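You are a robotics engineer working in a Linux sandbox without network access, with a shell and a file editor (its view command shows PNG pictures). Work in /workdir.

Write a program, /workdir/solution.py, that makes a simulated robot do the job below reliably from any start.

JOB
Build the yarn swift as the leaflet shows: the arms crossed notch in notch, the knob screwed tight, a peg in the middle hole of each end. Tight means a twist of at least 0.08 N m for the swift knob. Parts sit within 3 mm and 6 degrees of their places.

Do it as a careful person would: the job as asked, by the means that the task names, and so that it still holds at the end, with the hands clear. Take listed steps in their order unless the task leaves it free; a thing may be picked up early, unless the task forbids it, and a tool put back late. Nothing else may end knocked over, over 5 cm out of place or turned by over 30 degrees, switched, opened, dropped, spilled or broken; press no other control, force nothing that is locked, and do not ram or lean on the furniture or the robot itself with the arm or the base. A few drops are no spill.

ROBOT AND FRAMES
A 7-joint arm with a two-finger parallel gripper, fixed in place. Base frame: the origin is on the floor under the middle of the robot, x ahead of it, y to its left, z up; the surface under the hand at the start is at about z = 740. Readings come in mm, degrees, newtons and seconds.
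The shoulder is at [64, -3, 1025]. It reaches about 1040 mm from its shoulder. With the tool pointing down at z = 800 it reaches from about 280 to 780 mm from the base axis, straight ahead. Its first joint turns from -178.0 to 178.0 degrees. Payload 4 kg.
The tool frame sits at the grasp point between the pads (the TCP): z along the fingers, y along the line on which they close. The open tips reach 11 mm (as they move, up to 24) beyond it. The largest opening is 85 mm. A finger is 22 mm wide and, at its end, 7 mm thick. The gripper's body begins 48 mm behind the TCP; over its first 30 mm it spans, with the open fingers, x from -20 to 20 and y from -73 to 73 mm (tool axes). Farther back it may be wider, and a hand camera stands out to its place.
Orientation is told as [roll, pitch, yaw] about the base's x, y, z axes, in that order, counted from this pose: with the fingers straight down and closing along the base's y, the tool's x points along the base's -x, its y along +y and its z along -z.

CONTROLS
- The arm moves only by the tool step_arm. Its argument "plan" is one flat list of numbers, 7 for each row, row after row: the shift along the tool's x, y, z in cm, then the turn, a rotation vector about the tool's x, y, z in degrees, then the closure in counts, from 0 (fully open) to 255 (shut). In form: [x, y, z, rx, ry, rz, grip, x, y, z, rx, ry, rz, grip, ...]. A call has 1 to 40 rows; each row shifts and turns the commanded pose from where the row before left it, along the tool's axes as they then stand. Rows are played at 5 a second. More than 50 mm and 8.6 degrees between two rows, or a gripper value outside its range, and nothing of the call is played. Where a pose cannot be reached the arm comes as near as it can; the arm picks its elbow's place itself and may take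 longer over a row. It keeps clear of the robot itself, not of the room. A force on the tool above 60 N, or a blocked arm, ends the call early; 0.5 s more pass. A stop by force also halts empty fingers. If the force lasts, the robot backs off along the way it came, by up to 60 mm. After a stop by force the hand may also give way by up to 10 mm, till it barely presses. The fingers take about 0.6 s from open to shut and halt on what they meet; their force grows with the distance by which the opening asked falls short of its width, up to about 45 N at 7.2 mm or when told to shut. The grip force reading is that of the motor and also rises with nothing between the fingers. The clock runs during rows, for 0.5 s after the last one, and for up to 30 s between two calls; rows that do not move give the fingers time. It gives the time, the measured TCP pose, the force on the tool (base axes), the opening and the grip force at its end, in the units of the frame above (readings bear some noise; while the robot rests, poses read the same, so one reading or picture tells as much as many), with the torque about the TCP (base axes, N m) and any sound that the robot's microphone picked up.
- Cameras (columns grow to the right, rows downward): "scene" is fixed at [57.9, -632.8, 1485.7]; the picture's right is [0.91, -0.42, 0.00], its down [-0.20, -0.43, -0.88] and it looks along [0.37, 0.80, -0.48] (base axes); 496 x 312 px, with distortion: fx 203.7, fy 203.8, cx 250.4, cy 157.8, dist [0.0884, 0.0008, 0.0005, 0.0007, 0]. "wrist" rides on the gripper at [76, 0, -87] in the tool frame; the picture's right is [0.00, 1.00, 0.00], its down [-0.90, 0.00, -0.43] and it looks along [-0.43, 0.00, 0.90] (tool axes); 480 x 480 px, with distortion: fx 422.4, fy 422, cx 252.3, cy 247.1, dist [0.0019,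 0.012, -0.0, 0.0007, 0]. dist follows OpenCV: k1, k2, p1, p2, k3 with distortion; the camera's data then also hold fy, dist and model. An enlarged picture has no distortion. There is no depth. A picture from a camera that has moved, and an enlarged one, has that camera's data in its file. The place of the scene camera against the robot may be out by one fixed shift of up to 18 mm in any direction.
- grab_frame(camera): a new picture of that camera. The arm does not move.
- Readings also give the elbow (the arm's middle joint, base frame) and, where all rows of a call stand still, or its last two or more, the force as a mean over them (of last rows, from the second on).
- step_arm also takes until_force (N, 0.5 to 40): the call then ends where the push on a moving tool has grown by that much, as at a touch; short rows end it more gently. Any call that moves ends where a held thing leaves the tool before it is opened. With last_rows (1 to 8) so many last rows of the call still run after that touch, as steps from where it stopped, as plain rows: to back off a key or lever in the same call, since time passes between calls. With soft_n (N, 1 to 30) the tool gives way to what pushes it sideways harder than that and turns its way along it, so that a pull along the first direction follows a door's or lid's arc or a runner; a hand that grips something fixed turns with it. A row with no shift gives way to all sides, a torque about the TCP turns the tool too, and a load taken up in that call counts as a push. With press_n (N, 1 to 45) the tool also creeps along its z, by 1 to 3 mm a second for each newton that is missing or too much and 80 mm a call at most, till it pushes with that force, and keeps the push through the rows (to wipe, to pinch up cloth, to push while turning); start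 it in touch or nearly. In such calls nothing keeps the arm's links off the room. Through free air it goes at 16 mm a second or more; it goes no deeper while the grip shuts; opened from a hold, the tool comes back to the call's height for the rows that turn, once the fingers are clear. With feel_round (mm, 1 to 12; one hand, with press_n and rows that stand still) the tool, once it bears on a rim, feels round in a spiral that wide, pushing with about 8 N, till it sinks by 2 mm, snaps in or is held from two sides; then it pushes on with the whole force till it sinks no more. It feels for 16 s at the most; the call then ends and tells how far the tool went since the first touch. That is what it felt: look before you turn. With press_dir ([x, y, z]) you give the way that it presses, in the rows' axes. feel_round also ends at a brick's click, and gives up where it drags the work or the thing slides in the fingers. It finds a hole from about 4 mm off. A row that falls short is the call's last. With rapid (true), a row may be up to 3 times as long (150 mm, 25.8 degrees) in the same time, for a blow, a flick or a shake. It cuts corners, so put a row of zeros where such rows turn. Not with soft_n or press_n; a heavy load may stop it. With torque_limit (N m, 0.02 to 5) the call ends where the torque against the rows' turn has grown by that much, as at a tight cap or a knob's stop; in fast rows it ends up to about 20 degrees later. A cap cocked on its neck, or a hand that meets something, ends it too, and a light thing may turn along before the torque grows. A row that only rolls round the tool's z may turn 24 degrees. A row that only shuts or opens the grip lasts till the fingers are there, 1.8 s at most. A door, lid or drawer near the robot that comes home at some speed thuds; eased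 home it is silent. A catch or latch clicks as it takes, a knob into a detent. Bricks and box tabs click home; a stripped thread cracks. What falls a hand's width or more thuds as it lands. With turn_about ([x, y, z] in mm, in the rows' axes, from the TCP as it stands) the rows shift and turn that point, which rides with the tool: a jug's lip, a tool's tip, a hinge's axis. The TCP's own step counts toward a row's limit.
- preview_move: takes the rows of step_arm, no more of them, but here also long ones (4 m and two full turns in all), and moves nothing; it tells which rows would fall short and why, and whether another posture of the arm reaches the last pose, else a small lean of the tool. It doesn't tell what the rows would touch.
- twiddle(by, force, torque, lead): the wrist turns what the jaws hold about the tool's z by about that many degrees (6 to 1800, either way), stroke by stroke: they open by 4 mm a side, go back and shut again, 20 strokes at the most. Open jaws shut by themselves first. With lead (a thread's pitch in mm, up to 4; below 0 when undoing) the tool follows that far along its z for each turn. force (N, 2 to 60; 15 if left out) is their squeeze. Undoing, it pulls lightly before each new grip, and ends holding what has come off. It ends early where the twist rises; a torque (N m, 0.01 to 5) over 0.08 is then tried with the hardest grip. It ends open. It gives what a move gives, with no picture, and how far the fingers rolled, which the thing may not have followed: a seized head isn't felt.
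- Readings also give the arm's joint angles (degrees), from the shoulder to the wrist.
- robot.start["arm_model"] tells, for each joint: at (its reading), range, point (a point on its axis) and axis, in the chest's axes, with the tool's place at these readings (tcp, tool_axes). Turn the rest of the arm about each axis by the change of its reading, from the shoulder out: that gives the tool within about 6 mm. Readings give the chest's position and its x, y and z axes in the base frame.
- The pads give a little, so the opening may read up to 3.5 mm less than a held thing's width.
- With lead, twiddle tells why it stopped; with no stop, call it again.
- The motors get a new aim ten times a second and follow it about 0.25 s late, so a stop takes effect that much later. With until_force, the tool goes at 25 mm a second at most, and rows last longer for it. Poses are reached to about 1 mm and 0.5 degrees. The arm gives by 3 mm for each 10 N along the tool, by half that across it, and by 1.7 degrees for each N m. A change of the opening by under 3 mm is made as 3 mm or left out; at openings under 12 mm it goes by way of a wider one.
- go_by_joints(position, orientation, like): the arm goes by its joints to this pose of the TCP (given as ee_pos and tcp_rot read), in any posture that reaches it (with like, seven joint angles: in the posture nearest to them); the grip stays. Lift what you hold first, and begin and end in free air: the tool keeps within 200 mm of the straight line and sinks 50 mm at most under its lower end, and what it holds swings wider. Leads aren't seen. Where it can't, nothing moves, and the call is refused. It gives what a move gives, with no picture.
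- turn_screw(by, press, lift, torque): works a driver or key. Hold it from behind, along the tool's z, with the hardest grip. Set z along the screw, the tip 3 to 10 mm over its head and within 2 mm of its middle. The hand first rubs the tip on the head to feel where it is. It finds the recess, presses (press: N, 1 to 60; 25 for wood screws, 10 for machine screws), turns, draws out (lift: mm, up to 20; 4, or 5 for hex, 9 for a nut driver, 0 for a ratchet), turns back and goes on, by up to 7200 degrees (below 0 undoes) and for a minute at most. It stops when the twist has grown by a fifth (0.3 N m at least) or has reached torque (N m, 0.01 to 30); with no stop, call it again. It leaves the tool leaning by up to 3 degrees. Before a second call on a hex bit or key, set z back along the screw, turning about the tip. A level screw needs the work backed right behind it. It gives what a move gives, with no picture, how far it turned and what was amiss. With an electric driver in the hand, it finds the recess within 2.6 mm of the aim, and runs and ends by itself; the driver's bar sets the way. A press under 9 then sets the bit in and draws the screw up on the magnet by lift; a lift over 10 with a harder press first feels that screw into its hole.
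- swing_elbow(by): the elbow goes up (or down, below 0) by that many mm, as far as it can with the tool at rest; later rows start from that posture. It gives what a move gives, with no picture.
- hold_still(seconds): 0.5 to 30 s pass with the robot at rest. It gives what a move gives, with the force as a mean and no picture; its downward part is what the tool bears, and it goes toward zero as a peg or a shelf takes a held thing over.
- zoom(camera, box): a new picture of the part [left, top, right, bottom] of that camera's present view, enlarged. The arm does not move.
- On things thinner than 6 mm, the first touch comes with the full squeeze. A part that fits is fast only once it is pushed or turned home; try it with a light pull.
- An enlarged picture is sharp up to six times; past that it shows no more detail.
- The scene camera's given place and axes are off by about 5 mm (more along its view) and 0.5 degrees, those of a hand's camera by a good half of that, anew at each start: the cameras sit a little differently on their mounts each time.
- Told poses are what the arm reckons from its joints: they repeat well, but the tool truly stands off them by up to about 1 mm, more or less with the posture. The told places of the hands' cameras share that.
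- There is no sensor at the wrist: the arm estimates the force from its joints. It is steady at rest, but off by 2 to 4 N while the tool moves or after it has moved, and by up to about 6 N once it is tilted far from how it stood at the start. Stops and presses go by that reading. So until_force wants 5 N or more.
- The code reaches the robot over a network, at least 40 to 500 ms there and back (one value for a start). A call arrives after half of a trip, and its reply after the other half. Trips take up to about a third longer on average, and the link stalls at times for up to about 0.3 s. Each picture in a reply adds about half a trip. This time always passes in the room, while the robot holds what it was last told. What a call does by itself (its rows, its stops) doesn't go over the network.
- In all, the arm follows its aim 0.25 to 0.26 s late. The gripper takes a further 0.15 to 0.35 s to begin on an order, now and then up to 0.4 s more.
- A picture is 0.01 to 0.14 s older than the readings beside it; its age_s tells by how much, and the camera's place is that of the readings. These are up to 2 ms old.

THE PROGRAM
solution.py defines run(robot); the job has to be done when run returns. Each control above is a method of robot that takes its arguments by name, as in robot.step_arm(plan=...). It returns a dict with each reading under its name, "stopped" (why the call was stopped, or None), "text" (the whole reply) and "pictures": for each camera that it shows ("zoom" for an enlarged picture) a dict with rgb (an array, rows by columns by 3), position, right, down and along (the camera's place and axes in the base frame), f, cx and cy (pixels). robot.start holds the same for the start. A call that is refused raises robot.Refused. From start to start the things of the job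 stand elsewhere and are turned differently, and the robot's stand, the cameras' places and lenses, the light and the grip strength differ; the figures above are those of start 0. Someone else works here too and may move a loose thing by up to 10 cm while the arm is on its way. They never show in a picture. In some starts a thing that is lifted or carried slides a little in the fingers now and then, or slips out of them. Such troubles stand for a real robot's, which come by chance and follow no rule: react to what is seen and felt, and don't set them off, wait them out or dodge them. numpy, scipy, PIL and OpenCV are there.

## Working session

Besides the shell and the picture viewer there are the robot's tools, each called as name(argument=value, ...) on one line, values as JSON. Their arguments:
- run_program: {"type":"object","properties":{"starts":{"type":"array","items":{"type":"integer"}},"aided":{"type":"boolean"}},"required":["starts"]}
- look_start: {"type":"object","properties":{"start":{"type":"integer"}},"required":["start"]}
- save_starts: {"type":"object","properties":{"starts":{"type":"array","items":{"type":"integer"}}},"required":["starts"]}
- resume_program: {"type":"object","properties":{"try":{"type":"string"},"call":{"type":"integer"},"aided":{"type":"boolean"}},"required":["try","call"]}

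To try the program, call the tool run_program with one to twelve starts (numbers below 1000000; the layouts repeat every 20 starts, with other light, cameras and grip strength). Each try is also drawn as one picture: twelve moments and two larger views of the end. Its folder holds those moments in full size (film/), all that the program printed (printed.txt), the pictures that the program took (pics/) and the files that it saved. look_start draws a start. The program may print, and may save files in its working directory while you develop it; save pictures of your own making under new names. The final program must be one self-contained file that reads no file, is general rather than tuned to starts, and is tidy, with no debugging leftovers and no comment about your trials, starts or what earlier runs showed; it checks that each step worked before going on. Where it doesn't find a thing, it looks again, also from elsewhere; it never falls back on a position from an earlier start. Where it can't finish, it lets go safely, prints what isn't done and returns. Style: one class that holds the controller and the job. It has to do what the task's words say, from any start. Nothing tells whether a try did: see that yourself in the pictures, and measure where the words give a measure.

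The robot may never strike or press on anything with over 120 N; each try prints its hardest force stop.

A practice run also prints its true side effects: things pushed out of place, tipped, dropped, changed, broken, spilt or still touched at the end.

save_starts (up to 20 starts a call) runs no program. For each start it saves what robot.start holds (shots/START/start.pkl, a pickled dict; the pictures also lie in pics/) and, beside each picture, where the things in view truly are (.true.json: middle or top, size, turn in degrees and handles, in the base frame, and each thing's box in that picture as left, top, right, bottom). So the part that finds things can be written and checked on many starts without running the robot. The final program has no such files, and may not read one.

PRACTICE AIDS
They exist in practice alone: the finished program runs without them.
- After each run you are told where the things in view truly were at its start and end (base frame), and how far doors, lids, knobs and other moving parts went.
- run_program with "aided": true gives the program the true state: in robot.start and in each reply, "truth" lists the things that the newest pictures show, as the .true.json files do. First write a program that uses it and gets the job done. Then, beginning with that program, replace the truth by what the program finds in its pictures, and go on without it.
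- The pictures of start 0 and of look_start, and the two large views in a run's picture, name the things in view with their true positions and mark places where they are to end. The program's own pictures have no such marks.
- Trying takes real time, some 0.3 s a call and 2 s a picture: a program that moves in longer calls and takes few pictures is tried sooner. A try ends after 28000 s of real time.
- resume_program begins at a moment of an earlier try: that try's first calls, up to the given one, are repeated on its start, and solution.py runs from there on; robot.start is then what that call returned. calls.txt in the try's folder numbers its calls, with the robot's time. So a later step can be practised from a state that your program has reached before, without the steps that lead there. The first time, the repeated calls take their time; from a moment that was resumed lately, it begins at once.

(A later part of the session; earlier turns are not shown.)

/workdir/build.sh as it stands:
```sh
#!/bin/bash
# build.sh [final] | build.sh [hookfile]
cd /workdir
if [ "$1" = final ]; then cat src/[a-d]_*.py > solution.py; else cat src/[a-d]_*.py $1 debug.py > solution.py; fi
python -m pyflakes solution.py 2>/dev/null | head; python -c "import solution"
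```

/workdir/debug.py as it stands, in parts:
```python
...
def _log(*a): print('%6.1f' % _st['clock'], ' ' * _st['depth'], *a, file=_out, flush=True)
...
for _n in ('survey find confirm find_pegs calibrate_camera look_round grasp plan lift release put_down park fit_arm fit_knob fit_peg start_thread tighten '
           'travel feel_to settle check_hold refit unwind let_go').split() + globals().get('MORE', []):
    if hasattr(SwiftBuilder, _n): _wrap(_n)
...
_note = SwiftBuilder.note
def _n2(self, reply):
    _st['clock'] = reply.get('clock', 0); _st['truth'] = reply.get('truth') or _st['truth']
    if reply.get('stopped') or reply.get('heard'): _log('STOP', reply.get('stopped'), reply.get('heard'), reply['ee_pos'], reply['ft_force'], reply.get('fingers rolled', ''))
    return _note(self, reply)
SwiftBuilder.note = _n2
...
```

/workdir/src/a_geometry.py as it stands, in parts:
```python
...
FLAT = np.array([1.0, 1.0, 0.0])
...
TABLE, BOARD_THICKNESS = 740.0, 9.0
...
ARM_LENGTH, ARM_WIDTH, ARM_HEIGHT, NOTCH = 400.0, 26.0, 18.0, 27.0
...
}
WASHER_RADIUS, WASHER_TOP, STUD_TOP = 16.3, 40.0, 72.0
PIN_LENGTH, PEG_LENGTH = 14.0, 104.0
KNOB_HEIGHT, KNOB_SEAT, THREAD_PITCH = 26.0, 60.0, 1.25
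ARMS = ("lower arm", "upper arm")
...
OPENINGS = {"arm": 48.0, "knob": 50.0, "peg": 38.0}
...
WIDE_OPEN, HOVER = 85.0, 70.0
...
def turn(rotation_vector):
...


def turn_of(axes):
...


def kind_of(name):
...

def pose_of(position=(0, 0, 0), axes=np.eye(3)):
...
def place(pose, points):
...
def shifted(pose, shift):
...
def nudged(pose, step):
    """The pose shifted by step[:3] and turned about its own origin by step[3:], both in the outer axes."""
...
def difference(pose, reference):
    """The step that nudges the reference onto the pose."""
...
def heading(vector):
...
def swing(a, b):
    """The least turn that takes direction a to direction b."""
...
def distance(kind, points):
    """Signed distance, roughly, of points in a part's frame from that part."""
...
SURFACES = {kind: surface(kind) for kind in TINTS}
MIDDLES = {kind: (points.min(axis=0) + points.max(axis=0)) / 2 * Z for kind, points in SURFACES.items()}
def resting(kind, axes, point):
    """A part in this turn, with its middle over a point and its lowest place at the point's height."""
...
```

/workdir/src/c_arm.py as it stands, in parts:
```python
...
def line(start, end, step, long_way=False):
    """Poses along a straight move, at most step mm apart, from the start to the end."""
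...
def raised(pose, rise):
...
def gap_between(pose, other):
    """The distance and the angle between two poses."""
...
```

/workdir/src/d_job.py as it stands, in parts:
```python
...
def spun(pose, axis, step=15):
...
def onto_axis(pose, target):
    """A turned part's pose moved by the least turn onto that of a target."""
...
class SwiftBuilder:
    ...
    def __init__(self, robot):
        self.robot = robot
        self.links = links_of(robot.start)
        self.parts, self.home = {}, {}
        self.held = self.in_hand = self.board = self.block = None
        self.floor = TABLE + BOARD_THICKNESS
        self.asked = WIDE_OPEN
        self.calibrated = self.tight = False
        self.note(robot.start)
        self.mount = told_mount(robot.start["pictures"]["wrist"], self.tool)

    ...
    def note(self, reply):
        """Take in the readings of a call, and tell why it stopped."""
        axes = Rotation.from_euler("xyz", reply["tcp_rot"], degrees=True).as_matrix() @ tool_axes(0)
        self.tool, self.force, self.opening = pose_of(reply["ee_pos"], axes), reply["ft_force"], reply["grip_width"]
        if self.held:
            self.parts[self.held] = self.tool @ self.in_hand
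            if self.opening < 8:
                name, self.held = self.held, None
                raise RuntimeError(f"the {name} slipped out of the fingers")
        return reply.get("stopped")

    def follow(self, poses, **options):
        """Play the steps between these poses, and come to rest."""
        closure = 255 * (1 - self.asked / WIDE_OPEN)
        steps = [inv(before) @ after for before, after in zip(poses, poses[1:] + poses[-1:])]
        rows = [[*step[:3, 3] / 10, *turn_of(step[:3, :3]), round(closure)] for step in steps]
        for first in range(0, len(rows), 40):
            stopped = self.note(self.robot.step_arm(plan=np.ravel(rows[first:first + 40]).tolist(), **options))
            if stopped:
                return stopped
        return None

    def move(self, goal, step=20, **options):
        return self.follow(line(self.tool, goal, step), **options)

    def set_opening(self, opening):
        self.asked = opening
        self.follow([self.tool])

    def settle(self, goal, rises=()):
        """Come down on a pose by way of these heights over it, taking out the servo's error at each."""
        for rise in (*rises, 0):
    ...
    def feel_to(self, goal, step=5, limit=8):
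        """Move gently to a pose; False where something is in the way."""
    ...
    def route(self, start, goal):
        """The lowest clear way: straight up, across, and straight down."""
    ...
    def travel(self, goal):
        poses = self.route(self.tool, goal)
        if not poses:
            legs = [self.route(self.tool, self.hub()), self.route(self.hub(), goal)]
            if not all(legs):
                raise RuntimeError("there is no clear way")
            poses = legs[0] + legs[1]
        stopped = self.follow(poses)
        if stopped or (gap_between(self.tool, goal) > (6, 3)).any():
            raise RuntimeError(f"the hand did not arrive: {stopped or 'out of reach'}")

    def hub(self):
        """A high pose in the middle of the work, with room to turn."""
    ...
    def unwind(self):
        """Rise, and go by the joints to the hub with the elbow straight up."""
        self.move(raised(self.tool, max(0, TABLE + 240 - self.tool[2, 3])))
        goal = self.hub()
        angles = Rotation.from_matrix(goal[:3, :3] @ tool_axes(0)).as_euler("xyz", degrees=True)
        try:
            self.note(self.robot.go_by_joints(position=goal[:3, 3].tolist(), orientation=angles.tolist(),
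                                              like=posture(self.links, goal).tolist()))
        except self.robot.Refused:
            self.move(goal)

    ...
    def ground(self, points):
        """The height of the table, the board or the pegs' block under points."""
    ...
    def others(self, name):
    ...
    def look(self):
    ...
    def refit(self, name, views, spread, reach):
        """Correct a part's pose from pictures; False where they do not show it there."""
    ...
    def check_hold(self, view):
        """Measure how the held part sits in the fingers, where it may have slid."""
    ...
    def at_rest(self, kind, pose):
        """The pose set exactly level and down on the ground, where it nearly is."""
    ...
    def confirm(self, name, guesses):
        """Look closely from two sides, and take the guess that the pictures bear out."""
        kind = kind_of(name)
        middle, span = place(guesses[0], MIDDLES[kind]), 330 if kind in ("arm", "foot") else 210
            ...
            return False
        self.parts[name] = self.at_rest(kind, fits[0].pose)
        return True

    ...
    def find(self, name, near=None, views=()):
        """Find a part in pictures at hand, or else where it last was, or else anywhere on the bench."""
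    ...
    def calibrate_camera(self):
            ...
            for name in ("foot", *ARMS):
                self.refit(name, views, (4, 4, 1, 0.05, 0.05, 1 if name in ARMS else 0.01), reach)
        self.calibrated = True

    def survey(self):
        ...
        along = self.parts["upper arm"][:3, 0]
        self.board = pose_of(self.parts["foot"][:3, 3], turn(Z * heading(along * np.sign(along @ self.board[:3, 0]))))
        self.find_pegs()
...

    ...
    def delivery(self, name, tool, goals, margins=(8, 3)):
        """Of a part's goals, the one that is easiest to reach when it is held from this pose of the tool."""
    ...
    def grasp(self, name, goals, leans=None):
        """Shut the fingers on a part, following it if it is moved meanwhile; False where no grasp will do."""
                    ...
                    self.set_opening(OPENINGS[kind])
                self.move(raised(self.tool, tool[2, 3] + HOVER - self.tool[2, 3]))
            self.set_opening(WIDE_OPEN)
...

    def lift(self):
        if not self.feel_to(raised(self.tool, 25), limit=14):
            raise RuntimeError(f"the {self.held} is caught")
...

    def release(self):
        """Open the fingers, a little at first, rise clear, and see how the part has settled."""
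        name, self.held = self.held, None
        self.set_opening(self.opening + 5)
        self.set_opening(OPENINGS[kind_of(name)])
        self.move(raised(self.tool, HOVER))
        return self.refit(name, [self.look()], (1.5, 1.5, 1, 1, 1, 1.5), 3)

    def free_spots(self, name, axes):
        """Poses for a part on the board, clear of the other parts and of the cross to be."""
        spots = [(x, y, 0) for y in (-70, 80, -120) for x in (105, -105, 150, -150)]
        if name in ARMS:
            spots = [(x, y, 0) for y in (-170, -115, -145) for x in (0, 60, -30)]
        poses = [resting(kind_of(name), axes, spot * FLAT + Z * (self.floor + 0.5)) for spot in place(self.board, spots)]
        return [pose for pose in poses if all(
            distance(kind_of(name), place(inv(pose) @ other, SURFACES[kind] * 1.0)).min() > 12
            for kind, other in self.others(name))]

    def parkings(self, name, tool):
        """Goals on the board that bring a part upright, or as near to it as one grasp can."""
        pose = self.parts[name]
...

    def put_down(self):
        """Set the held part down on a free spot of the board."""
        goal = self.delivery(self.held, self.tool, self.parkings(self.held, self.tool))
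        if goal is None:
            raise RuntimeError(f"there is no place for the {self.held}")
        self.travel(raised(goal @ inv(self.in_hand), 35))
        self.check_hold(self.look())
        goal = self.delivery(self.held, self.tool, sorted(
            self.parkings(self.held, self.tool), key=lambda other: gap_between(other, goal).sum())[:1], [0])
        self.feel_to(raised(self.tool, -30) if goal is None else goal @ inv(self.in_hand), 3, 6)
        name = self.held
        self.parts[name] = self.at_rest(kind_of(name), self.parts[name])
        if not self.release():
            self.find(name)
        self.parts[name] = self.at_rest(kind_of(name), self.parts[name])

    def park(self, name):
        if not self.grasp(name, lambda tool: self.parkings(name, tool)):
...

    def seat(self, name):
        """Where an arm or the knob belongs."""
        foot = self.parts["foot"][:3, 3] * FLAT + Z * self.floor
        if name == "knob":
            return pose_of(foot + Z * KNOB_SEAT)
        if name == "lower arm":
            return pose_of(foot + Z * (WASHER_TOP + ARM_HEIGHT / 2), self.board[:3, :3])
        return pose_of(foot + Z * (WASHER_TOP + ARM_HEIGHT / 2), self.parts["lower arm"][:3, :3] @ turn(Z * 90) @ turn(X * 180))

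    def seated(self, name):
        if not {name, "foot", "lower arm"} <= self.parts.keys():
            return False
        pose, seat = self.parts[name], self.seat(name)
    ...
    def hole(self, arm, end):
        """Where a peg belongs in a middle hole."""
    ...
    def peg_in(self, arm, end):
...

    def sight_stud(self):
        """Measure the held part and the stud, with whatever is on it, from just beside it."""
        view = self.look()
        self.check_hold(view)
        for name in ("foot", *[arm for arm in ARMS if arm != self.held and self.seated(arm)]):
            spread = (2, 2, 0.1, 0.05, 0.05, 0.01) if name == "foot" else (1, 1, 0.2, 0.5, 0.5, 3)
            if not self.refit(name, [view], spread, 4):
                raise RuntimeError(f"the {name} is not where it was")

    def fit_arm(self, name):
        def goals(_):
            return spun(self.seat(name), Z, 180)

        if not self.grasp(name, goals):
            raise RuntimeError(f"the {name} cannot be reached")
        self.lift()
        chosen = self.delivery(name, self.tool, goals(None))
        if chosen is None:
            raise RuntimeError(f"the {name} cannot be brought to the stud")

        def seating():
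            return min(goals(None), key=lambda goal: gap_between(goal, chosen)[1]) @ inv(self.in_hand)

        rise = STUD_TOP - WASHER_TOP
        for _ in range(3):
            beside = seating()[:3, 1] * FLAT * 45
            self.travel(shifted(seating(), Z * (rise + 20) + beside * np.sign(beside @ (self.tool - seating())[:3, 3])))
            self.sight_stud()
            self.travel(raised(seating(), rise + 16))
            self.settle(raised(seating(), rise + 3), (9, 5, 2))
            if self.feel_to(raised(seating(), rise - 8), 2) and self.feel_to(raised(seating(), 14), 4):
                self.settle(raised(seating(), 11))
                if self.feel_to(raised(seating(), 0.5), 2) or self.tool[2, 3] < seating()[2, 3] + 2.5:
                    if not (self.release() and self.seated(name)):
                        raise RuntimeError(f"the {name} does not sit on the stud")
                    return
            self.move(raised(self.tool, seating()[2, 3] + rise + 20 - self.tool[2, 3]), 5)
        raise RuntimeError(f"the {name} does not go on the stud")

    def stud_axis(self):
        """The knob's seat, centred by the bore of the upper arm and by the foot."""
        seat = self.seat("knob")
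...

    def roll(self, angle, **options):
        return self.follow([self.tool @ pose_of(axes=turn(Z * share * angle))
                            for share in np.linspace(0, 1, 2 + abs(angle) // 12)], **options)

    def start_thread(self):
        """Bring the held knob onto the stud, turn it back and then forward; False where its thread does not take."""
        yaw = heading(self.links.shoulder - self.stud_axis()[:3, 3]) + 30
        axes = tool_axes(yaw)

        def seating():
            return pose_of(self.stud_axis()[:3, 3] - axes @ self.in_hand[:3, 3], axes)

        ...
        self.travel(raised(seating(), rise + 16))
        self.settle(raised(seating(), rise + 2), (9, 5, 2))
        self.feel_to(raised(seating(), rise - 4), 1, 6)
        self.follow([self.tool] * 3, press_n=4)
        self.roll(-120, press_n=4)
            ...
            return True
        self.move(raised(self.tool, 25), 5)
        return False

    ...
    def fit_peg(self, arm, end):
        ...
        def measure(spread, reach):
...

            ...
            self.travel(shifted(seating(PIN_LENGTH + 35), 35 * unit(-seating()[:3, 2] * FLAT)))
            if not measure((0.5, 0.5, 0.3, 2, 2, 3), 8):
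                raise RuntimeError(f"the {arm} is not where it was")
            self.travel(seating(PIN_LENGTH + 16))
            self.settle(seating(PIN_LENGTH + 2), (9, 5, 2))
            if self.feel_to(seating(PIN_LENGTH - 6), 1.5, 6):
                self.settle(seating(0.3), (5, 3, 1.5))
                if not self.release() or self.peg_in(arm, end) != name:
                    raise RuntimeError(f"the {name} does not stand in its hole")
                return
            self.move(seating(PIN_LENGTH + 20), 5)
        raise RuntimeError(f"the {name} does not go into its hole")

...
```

View /workdir/v/t1.png

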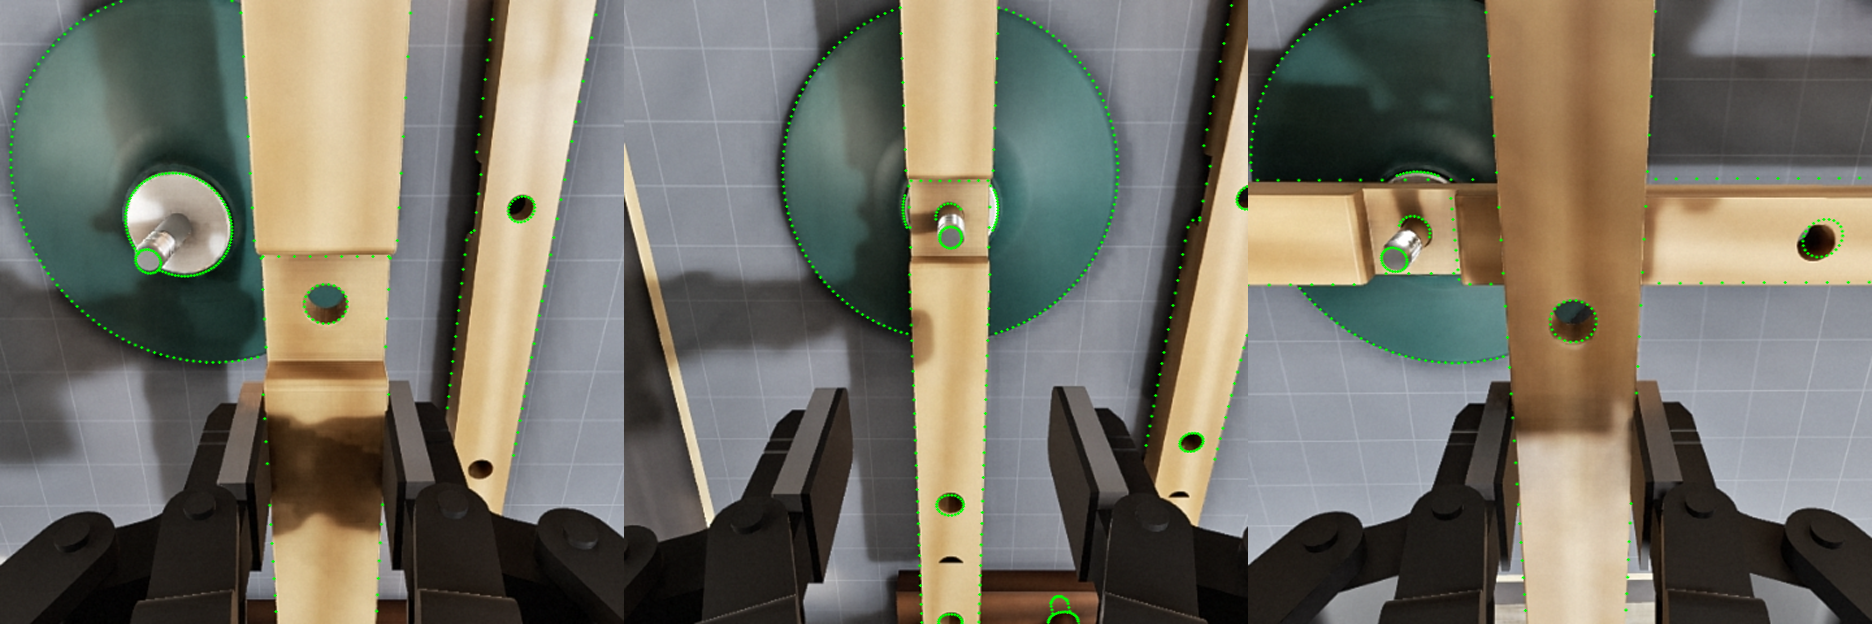

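```bash
cd /workdir && sed -i 's/WASHER_RADIUS, WASHER_TOP, STUD_TOP = 16.3/WASHER_RADIUS, WASHER_TOP, STUD_TOP = 16.0/' src/a_geometry.py && cat > ed.py <<'E'
def sub(path, *pairs):
    s = open(path).read()
    for old, new in zip(pairs[::2], pairs[1::2]):
        assert s.count(old) == 1, (s.count(old), old)
        s = s.replace(old, new)
    open(path, 'w').write(s)
def method(name, new, path='/workdir/src/d_job.py'):
    import re
    s = open(path).read()
    m = re.search(r'^( *)def %s\(' % name, s, re.M); ind = m.group(1)
    e = re.compile(r'^\n+(?= {0,%d}\S)' % len(ind), re.M).search(s, m.end())
    end = e.start() if e else len(s)
    s = s[:m.start()] + (new.strip('\n') + '\n' if new else '') + s[end + (0 if new else 1):]
    open(path, 'w').write(s)
J = '/workdir/src/d_job.py'
E
python - <<'E'
from ed import *
sub(J,'''        self.note(robot.start)
''','''        self.note(robot.start)
''','''reply["ft_force"], reply["grip_width"]
''','''reply["ft_force"], reply["grip_width"]
        self.aim = self.tool
''')
method('follow','''
    def follow(self, poses, **options):
        """Play the steps between these poses, and come to rest.

        The joints stick and slip, so only part of the error that is left goes into the start of the next move.
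        """
        closure = round(255 * (1 - self.asked / WIDE_OPEN))
        steps = [inv(before) @ after for before, after in zip(poses, poses[1:] + poses[-1:])]
        rows = [[*step[:3, 3] / 10, *turn_of(step[:3, :3]), closure] for step in steps]
        for first in range(0, len(rows), 40):
            stopped = self.note(self.robot.step_arm(plan=np.ravel(rows[first:first + 40]).tolist(), **options))
            if stopped:
                return stopped
        if "press_n" not in options and (gap_between(self.tool, poses[-1]) < (3, 2)).all():
            self.aim = nudged(poses[-1], 0.4 * (len(poses) > 1) * difference(self.tool, poses[-1]))
        return None
''')
method('move','''
    def move(self, goal, step=20, **options):
        return self.follow(line(self.aim, goal, step), **options)

    def rise(self, height, step=20):
        self.move(raised(self.aim, height), step)
''')
method('set_opening','''
    def set_opening(self, opening):
        if opening != self.asked:
            self.asked = opening
            self.follow([self.aim])
''')
method('settle','''
    def settle(self, goal, rises=(), again=3):
        """Come down on a pose by way of these heights over it, and land anew while the hand ends beside it."""
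        for rise in (*rises, 0):
            self.move(raised(goal, rise), 8)
        for _ in range(again):
            if (np.abs(difference(self.tool, goal)) < (0.35, 0.35, 0.5, 0.35, 0.35, 0.35)).all():
                break
            self.follow(line(self.aim, raised(goal, 2.5), 8) + line(raised(goal, 2.5), goal, 8))
''')
sub(J,'poses = self.route(self.tool, goal)','poses = self.route(self.aim, goal)','legs = [self.route(self.tool, self.hub())','legs = [self.route(self.aim, self.hub())',
 'self.move(raised(self.tool, max(0, TABLE + 240 - self.tool[2, 3])))','self.rise(max(0, TABLE + 240 - self.tool[2, 3]))',
 'self.move(raised(self.tool, tool[2, 3] + HOVER - self.tool[2, 3]))','self.rise(tool[2, 3] + HOVER - self.tool[2, 3])',
 'self.feel_to(raised(self.tool, 25), limit=14)','self.feel_to(raised(self.aim, 25), limit=14)',
 '''        self.move(raised(self.tool, HOVER))
        return self.refit''','''        self.rise(HOVER)
        return self.refit''',
 '''        self.move(raised(self.tool, HOVER))
        if not self.tight''','''        self.rise(HOVER)
        if not self.tight''',
 'self.move(raised(self.tool, 25), 5)','self.rise(25, 5)',
 'self.follow([self.tool] * 3, press_n=4)','self.follow([self.aim] * 3, press_n=4)',
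 'self.follow([self.tool @ pose_of(axes=turn(Z * share * angle))','self.follow([self.aim @ pose_of(axes=turn(Z * share * angle))')
method('at_rest','''
    def lay(self, name, views):
        """Take a part that nearly lies level on the ground as lying exactly so, where the pictures agree."""
        kind, pose = kind_of(name), self.parts[name]
        middle, axis = place(pose, MIDDLES[kind]), pose[:3, 2]
        level = swing(axis, Z * np.sign(axis[2]) if abs(axis[2]) > 0.7 else axis * FLAT) @ pose[:3, :3]
        self.parts[name] = resting(kind, level, middle * FLAT + Z * self.ground(middle))
        near = (gap_between(self.parts[name], pose) < ((8, 12) if kind == "knob" else (3, 2))).all()
        if not (near and self.refit(name, views, (3, 3, 0.05, 0.05, 0.05, 2), 3)):
            self.parts[name] = pose
''')
sub(J,'''        self.parts[name] = self.at_rest(kind, fits[0].pose)
''','''        self.parts[name] = fits[0].pose
        self.lay(name, views)
''')
method('release','''
    def release(self):
        """Open the fingers, a little at first, rise clear, and look."""
        name, self.held = self.held, None
        self.set_opening(self.opening + 5)
        self.set_opening(OPENINGS[kind_of(name)])
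        self.rise(HOVER)
        return self.look()
''')
method('free_spots','''
    def free_spots(self, name, axes):
        """Poses for a part on the board, in easy reach and clear of the other parts and of the cross to be."""
        spots = [(x, y, 0.5) for y in (-70, 80, -120) for x in (105, -105, 150, -150)]
        if name in ARMS:
            spots = [(x, y, 0.5) for y in (-170, -115, -145) for x in (0, 60, -30)]
        poses = [resting(kind_of(name), axes, spot) for spot in place(self.board, spots)
                 if norm((spot - self.links.shoulder) * FLAT) < self.links.lengths[:2].sum() - 45]
        return [pose for pose in poses if all(
            distance(kind_of(name), place(inv(pose) @ other, SURFACES[kind])).min() > 12
            for kind, other in self.others(name))]
''')
method('put_down','''
    def put_down(self):
        """Set the held part down on a free spot of the board."""
        name = self.held
        goal = self.delivery(name, self.tool, self.parkings(name, self.tool))
        if goal is None:
            raise RuntimeError(f"there is no place for the {name}")
        self.travel(raised(goal @ inv(self.in_hand), 35))
        self.check_hold(self.look())
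        goal = onto_axis(self.parts[name], goal)
        self.feel_to(goal @ inv(self.in_hand), 3, 6)
        view = self.release()
        if self.refit(name, [view], (3, 3, 1, 2, 2, 2), 4):
            self.lay(name, [view])
        else:
            self.find(name)
''')
sub(J,'''pose_of(self.parts["foot"][:3, 3], turn(Z * heading(along''','''pose_of(self.parts["foot"][:3, 3] * FLAT + Z * self.floor, turn(Z * heading(along''')
method('seat','''
    def seat(self, name):
        """Where an arm or the knob belongs: centred on the part under it."""
        if name == "knob":
            return pose_of(self.parts["foot"][:3, 3] * FLAT + Z * (self.floor + KNOB_SEAT))
        if name == "lower arm":
            under, axes = self.parts["foot"], self.board[:3, :3]
        else:
            under = self.parts["lower arm"]
            axes = turn(Z * (heading(under[:3, 0]) + 90)) @ turn(X * 180)
        return pose_of(under[:3, 3] * FLAT + Z * (self.floor + WASHER_TOP + ARM_HEIGHT / 2), axes)
''')
method('sight_stud','''
    def sight_stud(self):
        """Measure the held part and the stud, with whatever is on it, from just beside it."""
        view = self.look()
        self.check_hold(view)
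        for name in ("foot", *[arm for arm in ARMS if arm != self.held and self.seated(arm)]):
            if not self.refit(name, [view], (1.5, 1.5, 0.02, 0.02, 0.02, 0.01 if name == "foot" else 1), 3):
                raise RuntimeError(f"the {name} is not where it was")

    def enter(self, goal, over, depth):
        """Bring a held part from just over an opening into it, trying a little to each side where it catches."""
        for aside in (0 * X, X, -X, Y, -Y):
            self.settle(shifted(goal, Z * over + 0.7 * goal[:3, :3] @ aside), (5, 2.5))
            if self.feel_to(shifted(goal, Z * (over - depth) + 0.7 * goal[:3, :3] @ aside), 1.5, 6):
                return True
        return False
''')
method('fit_arm','''
    def fit_arm(self, name):
        """Put an arm on the stud: the lower one along the board, the upper one across it, notch in notch."""
        def goals(_=None):
            return spun(self.seat(name), Z, 180)

        def seating():
            return min(goals(), key=lambda goal: gap_between(goal, chosen)[1]) @ inv(self.in_hand)

        if not self.grasp(name, goals):
            raise RuntimeError(f"the {name} cannot be reached")
        self.lift()
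        chosen = self.delivery(name, self.tool, goals())
        if chosen is None:
            raise RuntimeError(f"the {name} cannot be brought to the stud")
        stud = STUD_TOP - WASHER_TOP
        for _ in range(2):
            beside = 45 * seating()[:3, 1] * FLAT
            self.travel(shifted(seating(), Z * (stud + 20) + beside * np.sign(beside @ (self.tool - seating())[:3, 3])))
            self.sight_stud()
            self.travel(raised(seating(), stud + 16))
            if self.enter(seating(), stud + 2, 9) and self.enter(seating(), ARM_HEIGHT / 2 + 2, 8):
                self.feel_to(raised(seating(), 0.3), 1.5, 6)
                view = self.release()
                if not (self.refit(name, [view], (1.5, 1.5, 3, 1, 1, 1.5), 3) and self.seated(name)):
                    raise RuntimeError(f"the {name} does not sit on the stud")
                self.parts[name] = pose_of(self.seat(name)[:3, 3], onto_axis(self.parts[name], self.seat(name))[:3, :3])
                self.refit(name, [view], (1, 1, 0.02, 0.02, 0.02, 1), 2)
                return
            self.rise(seating()[2, 3] + stud + 20 - self.tool[2, 3], 5)
        raise RuntimeError(f"the {name} does not go on the stud")
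''')
method('stud_axis','')
sub(J,'yaw = heading(self.links.shoulder - self.stud_axis()[:3, 3]) + 30','yaw = heading(self.links.shoulder - self.seat("knob")[:3, 3]) + 30',
 'pose_of(self.stud_axis()[:3, 3] - axes','pose_of(self.seat("knob")[:3, 3] - axes',
 'self.settle(raised(seating(), rise + 2), (9, 5, 2))','self.settle(raised(seating(), rise + 2), (5, 2.5))',
 '''            self.settle(seating(PIN_LENGTH + 2), (9, 5, 2))
            if self.feel_to(seating(PIN_LENGTH - 6), 1.5, 6):
                self.settle(seating(0.3), (5, 3, 1.5))
                if not self.release() or self.peg_in(arm, end) != name:
                    raise RuntimeError(f"the {name} does not stand in its hole")
                return
''','''            self.settle(seating(PIN_LENGTH + 2), (5, 2.5))
            before = self.hole(arm, end)
            if (self.feel_to(seating(PIN_LENGTH - 7), 1.5, 6) and measure((0.3, 0.3, 0.05, 1.5, 1.5, 1), 4)
                    and gap_between(self.hole(arm, end), before)[0] < 3):
                self.settle(seating(0.3), (5, 2.5), 1)
                view = self.release()
                self.refit(arm, [view], (0.3, 0.3, 0.05, 2, 2, 2), 5)
                if not self.refit(name, [view], (2, 2, 3, 2, 2, 0.01), 4) or self.peg_in(arm, end) != name:
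                    raise RuntimeError(f"the {name} does not stand in its hole")
                return
''','measure((0.5, 0.5, 0.3, 2, 2, 3), 8)','measure((0.5, 0.5, 0.05, 2, 2, 3), 8)',
 '''                self.refit(name, views, (4, 4, 1, 0.05, 0.05, 1 if name in ARMS else 0.01), reach)''','''                self.parts[name] = resting(kind_of(name), self.parts[name][:3, :3],
                                           self.parts[name][:3, 3] * FLAT + Z * self.floor)
                self.refit(name, views, (4, 4, 0.02, 0.02, 0.02, 1 if name in ARMS else 0.01), reach)''')
sub('debug.py',"    return _note(self, reply)","    if _st['clock'] > globals().get('LIMIT', 1500): raise SystemError('too long')\n    return _note(self, reply)",
 "(reply.get('stopped'), reply" if 0 else "_log('STOP', reply.get('stopped'),","_log('STOP', (reply.get('stopped') or '').split(';')[0],",
 "'travel feel_to settle check_hold refit unwind let_go'","'feel_to settle enter check_hold refit unwind let_go'")
E
sed -i 's/^LIMIT.*//' debug.py; echo 'LIMIT = 900' > h_none.py; ./build.sh h_none.py
```

```text
(no output)
```

run_program(starts=[0], aided=true)

```text
start 0: the program ran to its end; ended at 644 s after 285 calls; force stops 0; side effects: none; picture: runs/023_start0/film.png
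truly, at the start (base frame, mm): swift arm middle [501.0, 162.0, 758.0], turned -45.0 degrees; swift arm middle [542.0, 202.0, 758.0], turned -45.0 degrees; swift peg middle [402.0, 410.0, 802.0], turned -45.0 degrees; swift peg middle [360.0, 452.0, 802.0], turned -45.0 degrees; swift peg middle [452.0, 459.0, 802.0], turned -45.0 degrees; swift peg middle [409.0, 502.0, 802.0], turned -45.0 degrees; swift knob middle [800.0, 159.0, 762.0], turned -144.0 degrees; yarn swift project board middle [597.0, 258.0, 752.0], turned -45.0 degrees
truly, at the end (base frame, mm): swift arm middle [622.0, 282.0, 798.0], turned -44.0 degrees; swift arm middle [622.0, 283.0, 798.0], turned 46.0 degrees; swift peg middle [517.0, 175.0, 845.0], turned 135.0 degrees; swift peg middle [729.0, 178.0, 845.0], turned 180.0 degrees; swift peg middle [727.0, 390.0, 845.0], turned 14.0 degrees; swift peg middle [514.0, 386.0, 845.0], turned 45.0 degrees; swift knob middle [622.0, 282.0, 822.0], turned -40.0 degrees; swift foot middle [622.0, 282.0, 785.0], turned -45.0 degrees; yarn swift project board middle [597.0, 258.0, 752.0], turned -45.0 degrees; yarn swift leaflet middle [907.0, 441.0, 873.0], turned -46.0 degrees
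CRASH
```

```bash
cd /workdir; rm -rf runs/023_start0/pics; awk '$1>150' runs/023_start0/log.txt | grep -v "LOOK\|check_hold \.\|refit .* \. \.\|feel_to <\|settle <" | cut -c1-165 | sed -n '1,150p'
```

```text
 150.1     = True
 150.1   lift
 152.1      = True [ 0.08  0.23  0.24 -0.01 -0.18  0.2 ] F [-0.2, -0.1, -1.1]
 152.1      in hand [32.03  0.09 17.19] [  0.52  -0.25 -57.3 ] sc 0.93 w 25.9 err [ 0.  -0.6  0.2] tilt 0 yaw -45.0
 155.8     in hand [32.05  0.05 17.22] [  0.98  -0.29 -57.29] sc 0.93 w 25.9 err [-0.2  0.  -0.4] tilt 0 yaw -45.0
 155.8     = True sc 0.89 n 145 [621.4  282.58 748.87] ax [-0.  -0.  57.3] h -0.0 err [ 0.4  0.6 -0.1] tilt 0 yaw -45.0
 158.2   enter <598.3 305.2 814.5|135.6 1.0 -0.3> 34.0 9
 165.8      = None [-0.47  0.23  0.16 -0.22  0.19 -0.12] F [0.5, 0.1, -0.9]
 168.1      = True [-0.47 -0.17 -0.04 -0.22  0.19 -0.12] F [-0.2, 0.1, 0.0]
 168.1     = True
 168.1   enter <598.3 305.2 814.5|135.6 1.0 -0.3> 11.0 8
 171.3      = None [ 0.33 -0.07  0.26  0.14 -0.3  -0.11] F [0.5, -0.3, 0.0]
 173.3      = True [ 0.33  0.23  0.36 -0.29 -0.03 -0.12] F [0.8, 0.1, 1.0]
 173.3     = True
 174.5     = True [ 0.23 -0.77  0.56 -0.29 -0.03 -0.12] F [0.5, -0.3, 1.0]
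 174.5   release
 178.6     = .
 178.6     = True sc 0.93 n 80 [622.02 281.91 798.7 ] ax [-0.1  0.3 57.3] h 136.0 err [ 1.  -0.1  0.7] tilt 0 yaw -44.0
 178.6     = True sc 0.92 n 80 [621.85 282.1  797.88] ax [ 0.  -0.  57.3] h 136.0 err [ 0.8  0.1 -0.1] tilt 0 yaw -44.0
 178.6  fit_arm upper arm
 178.6   grasp upper arm .
 178.6    plan upper arm . None
 178.6      = <519.0 225.0 774.9|135.3 -0.0 0.0>
 181.3      = True sc 0.93 n 94 [541.8  202.36 757.89] ax [ -0.01   0.01 -57.3 ] h 135.3 err [-0.2  0.4 -0.1] tilt 180 yaw -45.0
 184.9      = True [-0.34  0.15  0.4   0.2  -0.22  0.06] F [0.7, -0.3, 2.2]
 184.9      = True sc 0.95 n 48 [541.75 202.26 757.9 ] ax [ -0.01   0.01 -57.3 ] h 135.2 err [-0.3  0.3 -0.1] tilt 180 yaw -45.0
 191.4      = None [ 0.16 -0.09 -0.21  0.06  0.2  -0.13] F [-0.3, 0.4, 1.0]
 193.3     = True
 193.3   lift
 195.4      = True [-0.    0.04  0.17 -0.11 -0.16 -0.08] F [-0.3, 0.0, 0.1]
 195.4      in hand [31.45 -0.12 16.77] [-0.25 -0.02 57.3 ] sc 0.97 w 25.9 err [ 0.5 -0.3  0.3] tilt 180 yaw -45.0
 202.7     in hand [31.21 -0.11 17.02] [-0.54 -0.03 57.3 ] sc 0.88 w 25.9 err [-0.5  0.1  0.4] tilt 180 yaw 46.0
 202.7     = True sc 0.84 n 62 [621.63 283.07 748.87] ax [-0.  -0.  57.3] h -0.0 err [ 0.6  1.1 -0.1] tilt 0 yaw -45.0
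 202.7     = True sc 0.87 n 54 [621.5  282.9  797.87] ax [-0.   0.  57.3] h 136.1 err [ 0.5  0.9 -0.1] tilt 0 yaw -44.0
 205.2   enter <599.7 260.3 814.6|-134.1 0.5 0.0> 34.0 9
 211.3      = None [ 0.17 -0.01  0.3   0.14 -0.23  0.03] F [0.4, -0.7, -0.5]
 213.5      = True [-0.13 -0.31 -0.3   0.14 -0.23  0.03] F [1.2, 0.1, 0.4]
 213.5     = True
 213.5   enter <599.7 260.3 814.6|-134.1 0.5 0.0> 11.0 8
 219.6      = None [ 0.27 -0.11  0.3   0.06 -0.02  0.03] F [-0.8, -0.2, -0.1]
 221.4     STOP stopped in row 5: the force on the tool changed by as much as was asked None [600.2, 260.2, 823.5] [-1.2, -0.2, 0.2] 
 222.9     STOP stopped in row 5: the force on the tool changed by as much as was asked None [599.8, 260.4, 822.5] [-1.0, -0.7, 0.1] 
 224.5      = True [ 0.37 -0.21  1.2  -0.08 -0.16  0.03] F [-0.2, -1.3, 0.2]
 224.5     = True
 226.0     = True [ 0.37 -0.11  0.6  -0.08 -0.16  0.03] F [-0.5, -1.1, 0.4]
 226.0   release
 230.0     = .
 230.0     = True sc 0.92 n 76 [622.14 283.29 798.74] ax [  0.2   -0.04 -57.3 ] h -133.8 err [0.1 1.3 0.7] tilt 180 yaw 46.0
 230.0     = True sc 0.90 n 75 [621.83 282.99 797.88] ax [ -0.   -0.  -57.3] h -133.8 err [-0.2  1.  -0.1] tilt 180 yaw 46.0
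 230.0  fit_knob
 230.0   grasp knob . .
 230.0    plan knob . .
 230.0      = <571.2 443.5 774.8|-135.0 0.0 0.0>
 234.8      = True sc 0.95 n 66 [570.82 444.78 748.78] ax [ 0.02  0.   57.3 ] h 90.0 err [-0.2  0.8 -0.2] tilt 0 yaw -54.0
 238.3      = True [-0.23 -0.28  0.58  0.14 -0.16 -0.1 ] F [0.1, 0.5, 1.0]
 238.3      = True sc 0.94 n 66 [570.75 444.74 748.8 ] ax [ 0.02 -0.   57.3 ] h 90.0 err [-0.2  0.7 -0.2] tilt 0 yaw -54.0
 240.6      = None [-0.16 -0.24  0.27 -0.    0.26 -0.  ] F [0.3, -0.1, -0.2]
 241.8     = True
 241.8   lift
 243.8      = True [-0.29  0.26  0.56  0.07  0.09 -0.  ] F [0.4, -2.3, -0.1]
 243.8      in hand [ 0.4  -0.01 25.99] [ -0.14  -0.16 -57.3 ] sc 0.87 w 29.5 err [-0.4  0.2  0.4] tilt 0 yaw -54.0
 243.8   start_thread
 248.8      in hand [ 0.17 -0.01 26.43] [ -0.19  -0.14 -57.3 ] sc 0.87 w 29.5 err [0.4 0.2 0.4] tilt 0 yaw -42.0
 248.8      = True sc 0.82 n 52 [621.43 282.94 748.88] ax [-0.  -0.  57.3] h -0.0 err [ 0.4  0.9 -0.1] tilt 0 yaw -45.0
 248.8      = True sc 0.98 n 16 [621.43 282.83 797.87] ax [-0.   0.  57.3] h 136.2 err [-0.6  0.8 -0.1] tilt 0 yaw -44.0
 248.8      = True sc 0.80 n 46 [622.02 282.99 797.88] ax [ -0.   -0.  -57.3] h -133.7 err [ 0.   1.  -0.1] tilt 180 yaw 46.0
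 254.6      = None [ 0.06  0.11  0.29  0.03 -0.14 -0.14] F [-0.1, -0.8, 0.0]
 257.1     STOP stopped in row 8: the force on the tool changed by as much as was asked None [621.3, 282.7, 842.7] [0.6, 0.7, 1.0] 
 258.1      = True [-0.04 -0.09 -0.61  0.    0.   -0.14] F [0.7, 0.6, -0.9]
 271.2     = True
 271.2   tighten
 331.4      = True sc 0.85 n 70 [621.38 282.95 811.67] ax [ 0.27  0.14 57.3 ] h -58.3 err [-0.6  1.  -1.3] tilt 0 yaw 48.0
 334.1      = None [ 0.02 -0.25  0.33  0.1  -0.02 -0.  ] F [-0.3, 0.2, 1.1]
 392.7      = True sc 0.89 n 71 [621.57 282.93 809.41] ax [ 0.28  0.13 57.3 ] h -58.3 err [-0.4  1.  -0.6] tilt 0 yaw 52.0
 397.5      = None [ 0.03 -0.03 -0.11  0.1  -0.02  0.11] F [-0.4, 0.3, 1.3]
 429.1      = True sc 0.92 n 67 [621.51 283.03 807.98] ax [ 0.28  0.13 57.3 ] h -58.3 err [-0.4  1.1 -1. ] tilt 0 yaw 54.0
 433.7      = None [-0.11  0.07 -0.28  0.15  0.17  0.  ] F [-0.5, 1.3, 0.7]
 458.4    STOP the twist at the wrist rose to the torque asked for None [621.3, 282.6, 833.1] [0.8, -0.4, 1.9] 95.0
 458.4      = True sc 0.94 n 70 [621.57 282.84 808.78] ax [ 0.28  0.13 57.3 ] h -58.3 err [-0.4  0.9 -0.2] tilt 0 yaw -40.0
 460.2  fit_peg upper arm 1
 460.2   grasp first peg .
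 460.2    plan first peg . None
 460.2      = <402.3 409.6 815.7|-75.0 25.0 -0.0>
 466.2      = True sc 0.85 n 157 [402.05 409.72 749.69] ax [-0.1   0.02 57.3 ] h 0.0 err [-0.  -0.3 -0.3] tilt 0 yaw -45.0
 469.8      = True [ 0.97  0.96 -0.89  0.01  0.1   0.  ] F [1.4, -0.1, 0.5]
 469.8      = True sc 0.93 n 161 [402.29 409.82 749.67] ax [-0.08  0.07 57.3 ] h 0.0 err [ 0.2 -0.1 -0.3] tilt 0 yaw -45.0
 476.3      = None [ 0.2  -0.41  0.23  0.07  0.07 -0.  ] F [0.5, 0.1, -0.4]
 477.5     = True
 477.5   lift
 479.5      = True [-0.18  0.96 -0.06 -0.08 -0.27 -0.13] F [-0.6, -0.8, -0.7]
 479.5      in hand [-27.92  -0.14  59.9 ] [ 24.28   0.29 -51.9 ] sc 0.87 w 16.3 err [ 0.3  0.8 -0.4] tilt 0 yaw -45.0
 491.7     in hand [-27.87  -0.1   59.85] [ 24.27   0.16 -51.9 ] sc 0.87 w 16.3 err [ 0.5 -0.1  0.5] tilt 0 yaw 135.0
 491.7     = True sc 0.97 n 78 [621.79 283.07 797.88] ax [  0.36  -0.3  -57.3 ] h -133.8 err [-0.2  0.1 -0.1] tilt 180 yaw 46.0
 497.4     = None [-0.12  0.03 -0.1  -0.11 -0.2  -0.14] F [-0.4, -0.5, 2.7]
 499.4     = True [-0.27  0.58  0.6   0.18  0.25 -0.12] F [-0.6, -0.5, 1.9]
 499.4     in hand [-27.82  -0.15  59.78] [ 24.29   0.17 -51.9 ] sc 0.85 w 16.3 err [ 0.3 -0.3  0.5] tilt 0 yaw 135.0
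 499.4     = True sc 0.96 n 33 [621.76 283.06 797.88] ax [ -0.14  -0.18 -57.3 ] h -134.0 err [-0.2  0.1 -0.1] tilt 180 yaw 46.0
 504.1     = None [ 0.09  0.19  0.21 -0.21  0.43  0.44] F [-0.6, -0.6, 1.7]
 504.1   release
 508.6     = .
 508.6     = True sc 0.98 n 50 [621.57 282.89 797.88] ax [ -0.38   0.29 -57.3 ] h -134.1 err [-0.4 -0.1 -0.1] tilt 180 yaw 46.0
 508.6     = True sc 0.88 n 136 [516.72 175.27 792.51] ax [ 0.23 -0.15 57.3 ] h -179.6 err [-0.1  0.1 -0.5] tilt 0 yaw 135.0
 508.6  fit_peg upper arm -1
 508.6   grasp third peg .
 508.6    plan third peg . None
 508.6      = <451.5 459.4 815.8|150.0 25.0 0.0>
 512.6      = True sc 0.87 n 153 [451.54 459.3  749.71] ax [-0.   -0.02 57.3 ] h -0.0 err [-0.5  0.3 -0.3] tilt 0 yaw -45.0
 516.2      = True [ 0.17  0.22 -0.91  0.09 -0.18 -0.12] F [-0.3, -1.5, 1.6]
 516.2      = True sc 0.91 n 161 [451.65 459.1  749.86] ax [ 0.02 -0.01 57.3 ] h -0.0 err [-0.3  0.1 -0.1] tilt 0 yaw -45.0
 519.9      = None [-0.17 -0.19  0.44 -0.3   0.02 -0.13] F [-0.2, -1.2, 1.2]
 521.3     = True
 521.3   lift
 523.3      = True [ 0.3  -0.11  0.16 -0.18  0.01 -0.08] F [-0.6, -1.2, 0.1]
 523.3      in hand [-28.23  -0.4   59.69] [ 24.55   0.52 -51.77] sc 0.85 w 16.8 err [-0.2 -0.2  0.2] tilt 0 yaw -45.0
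 528.8     in hand [-28.19  -0.29  59.69] [ 24.54   0.4  -51.78] sc 0.84 w 16.8 err [0.2 0.1 0.1] tilt 1 yaw 15.0
 528.8     = True sc 0.92 n 54 [621.86 282.98 797.88] ax [ -0.55   0.72 -57.29] h -134.3 err [-0.1 -0.  -0.1] tilt 180 yaw 46.0
 534.6     = None [ 0.19  0.33  0.07  0.04 -0.16  0.14] F [-1.6, -1.5, 0.3]
 536.8     = True [-0.62 -0.49 -0.73 -0.   -0.07  0.04] F [-1.3, -0.8, 0.5]
 536.8     in hand [-28.2   -0.16  59.77] [ 24.51   0.28 -51.79] sc 0.83 w 16.8 err [0.6 0.2 0.4] tilt 1 yaw 15.0
 536.8     = True sc 0.95 n 35 [621.73 282.85 797.88] ax [ -0.61   0.67 -57.29] h -134.3 err [-0.3  0.8 -0.1] tilt 180 yaw 46.0
 541.5     = None [ 0.19 -0.17 -0.31 -0.05 -0.22 -0.46] F [-1.2, -1.3, 0.8]
 541.5   release
 545.5     = .
 545.5     = True sc 0.96 n 67 [621.87 282.75 797.88] ax [ -1.29   1.48 -57.27] h -134.2 err [-0.1 -0.3 -0.1] tilt 180 yaw 46.0
 545.5     = True sc 0.95 n 136 [726.84 389.88 792.6 ] ax [-0.    0.01 57.3 ] h 59.5 err [-0.2 -0.1 -0.4] tilt 0 yaw 14.0
 545.5  fit_peg lower arm 1
 545.5   grasp fourth peg .
 545.5    plan fourth peg . None
 545.5      = <408.9 501.6 815.8|-165.0 25.0 0.0>
 550.2      = True sc 0.89 n 157 [409.12 501.48 749.76] ax [ 0.03  0.03 57.3 ] h -0.0 err [ 0.2 -0.5 -0.2] tilt 0 yaw -45.0
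 553.8      = True [-0.16 -0.32 -0.36 -0.16  0.33 -0.04] F [0.8, -1.1, 0.7]
 553.8      = True sc 0.93 n 161 [409.04 501.51 749.8 ] ax [ 0.04  0.03 57.3 ] h -0.0 err [ 0.1 -0.5 -0.2] tilt 0 yaw -45.0
 557.5      = None [-0.18  0.05 -0.3  -0.04  0.25 -0.  ] F [1.1, -1.2, 0.9]
 558.9     = True
 558.9   lift
 560.9      = True [ 0.09  0.53  0.92 -0.03  0.15 -0.  ] F [-0.3, -1.7, 0.4]
 560.9      in hand [-26.83   0.6   59.77] [ 23.88  -0.66 -52.08] sc 0.87 w 16.3 err [0.6 0.2 0.1] tilt 1 yaw -45.0
 567.7     in hand [-27.24   0.47  59.52] [ 24.14  -0.54 -51.96] sc 0.90 w 16.3 err [0.6 0.  0. ] tilt 0 yaw 45.0
 567.7     = True sc 0.95 n 52 [621.9  282.56 797.87] ax [ 0.08  0.26 57.3 ] h 136.0 err [-0.1  0.6 -0.1] tilt 0 yaw -44.0
 577.7     = None [-0.52 -0.27 -0.2   0.15 -0.1   0.05] F [0.0, -0.4, -0.3]
 579.7     = True [ 0.19  0.47  0.1   0.15 -0.1   0.05] F [0.5, 0.4, 0.5]
 579.7     in hand [-27.14   0.36  59.5 ] [ 24.11  -0.41 -51.98] sc 0.86 w 16.3 err [-0.7  0.6 -0.3] tilt 0 yaw 45.0
 579.7     = True sc 0.96 n 34 [621.81 282.66 797.87] ax [ 0.36  0.13 57.3 ] h 135.9 err [-0.2  0.7 -0.1] tilt 0 yaw -44.0
 584.4     = None [ 0.12  0.31 -0.72  0.01 -0.26  0.05] F [0.2, 0.2, 0.4]
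 584.4   release
 588.7     = .
 588.7     = True sc 0.98 n 66 [621.93 282.68 797.87] ax [ 0.63  0.48 57.29] h 136.0 err [-0.1  0.7 -0.1] tilt 0 yaw -44.0
 588.7     = True sc 0.87 n 134 [514.17 385.14 791.8 ] ax [ 0.03  0.83 57.29] h 90.1 err [ 0.2 -1.1 -1.2] tilt 0 yaw 45.0
 588.7  fit_peg lower arm -1
 588.7   grasp second peg .
```

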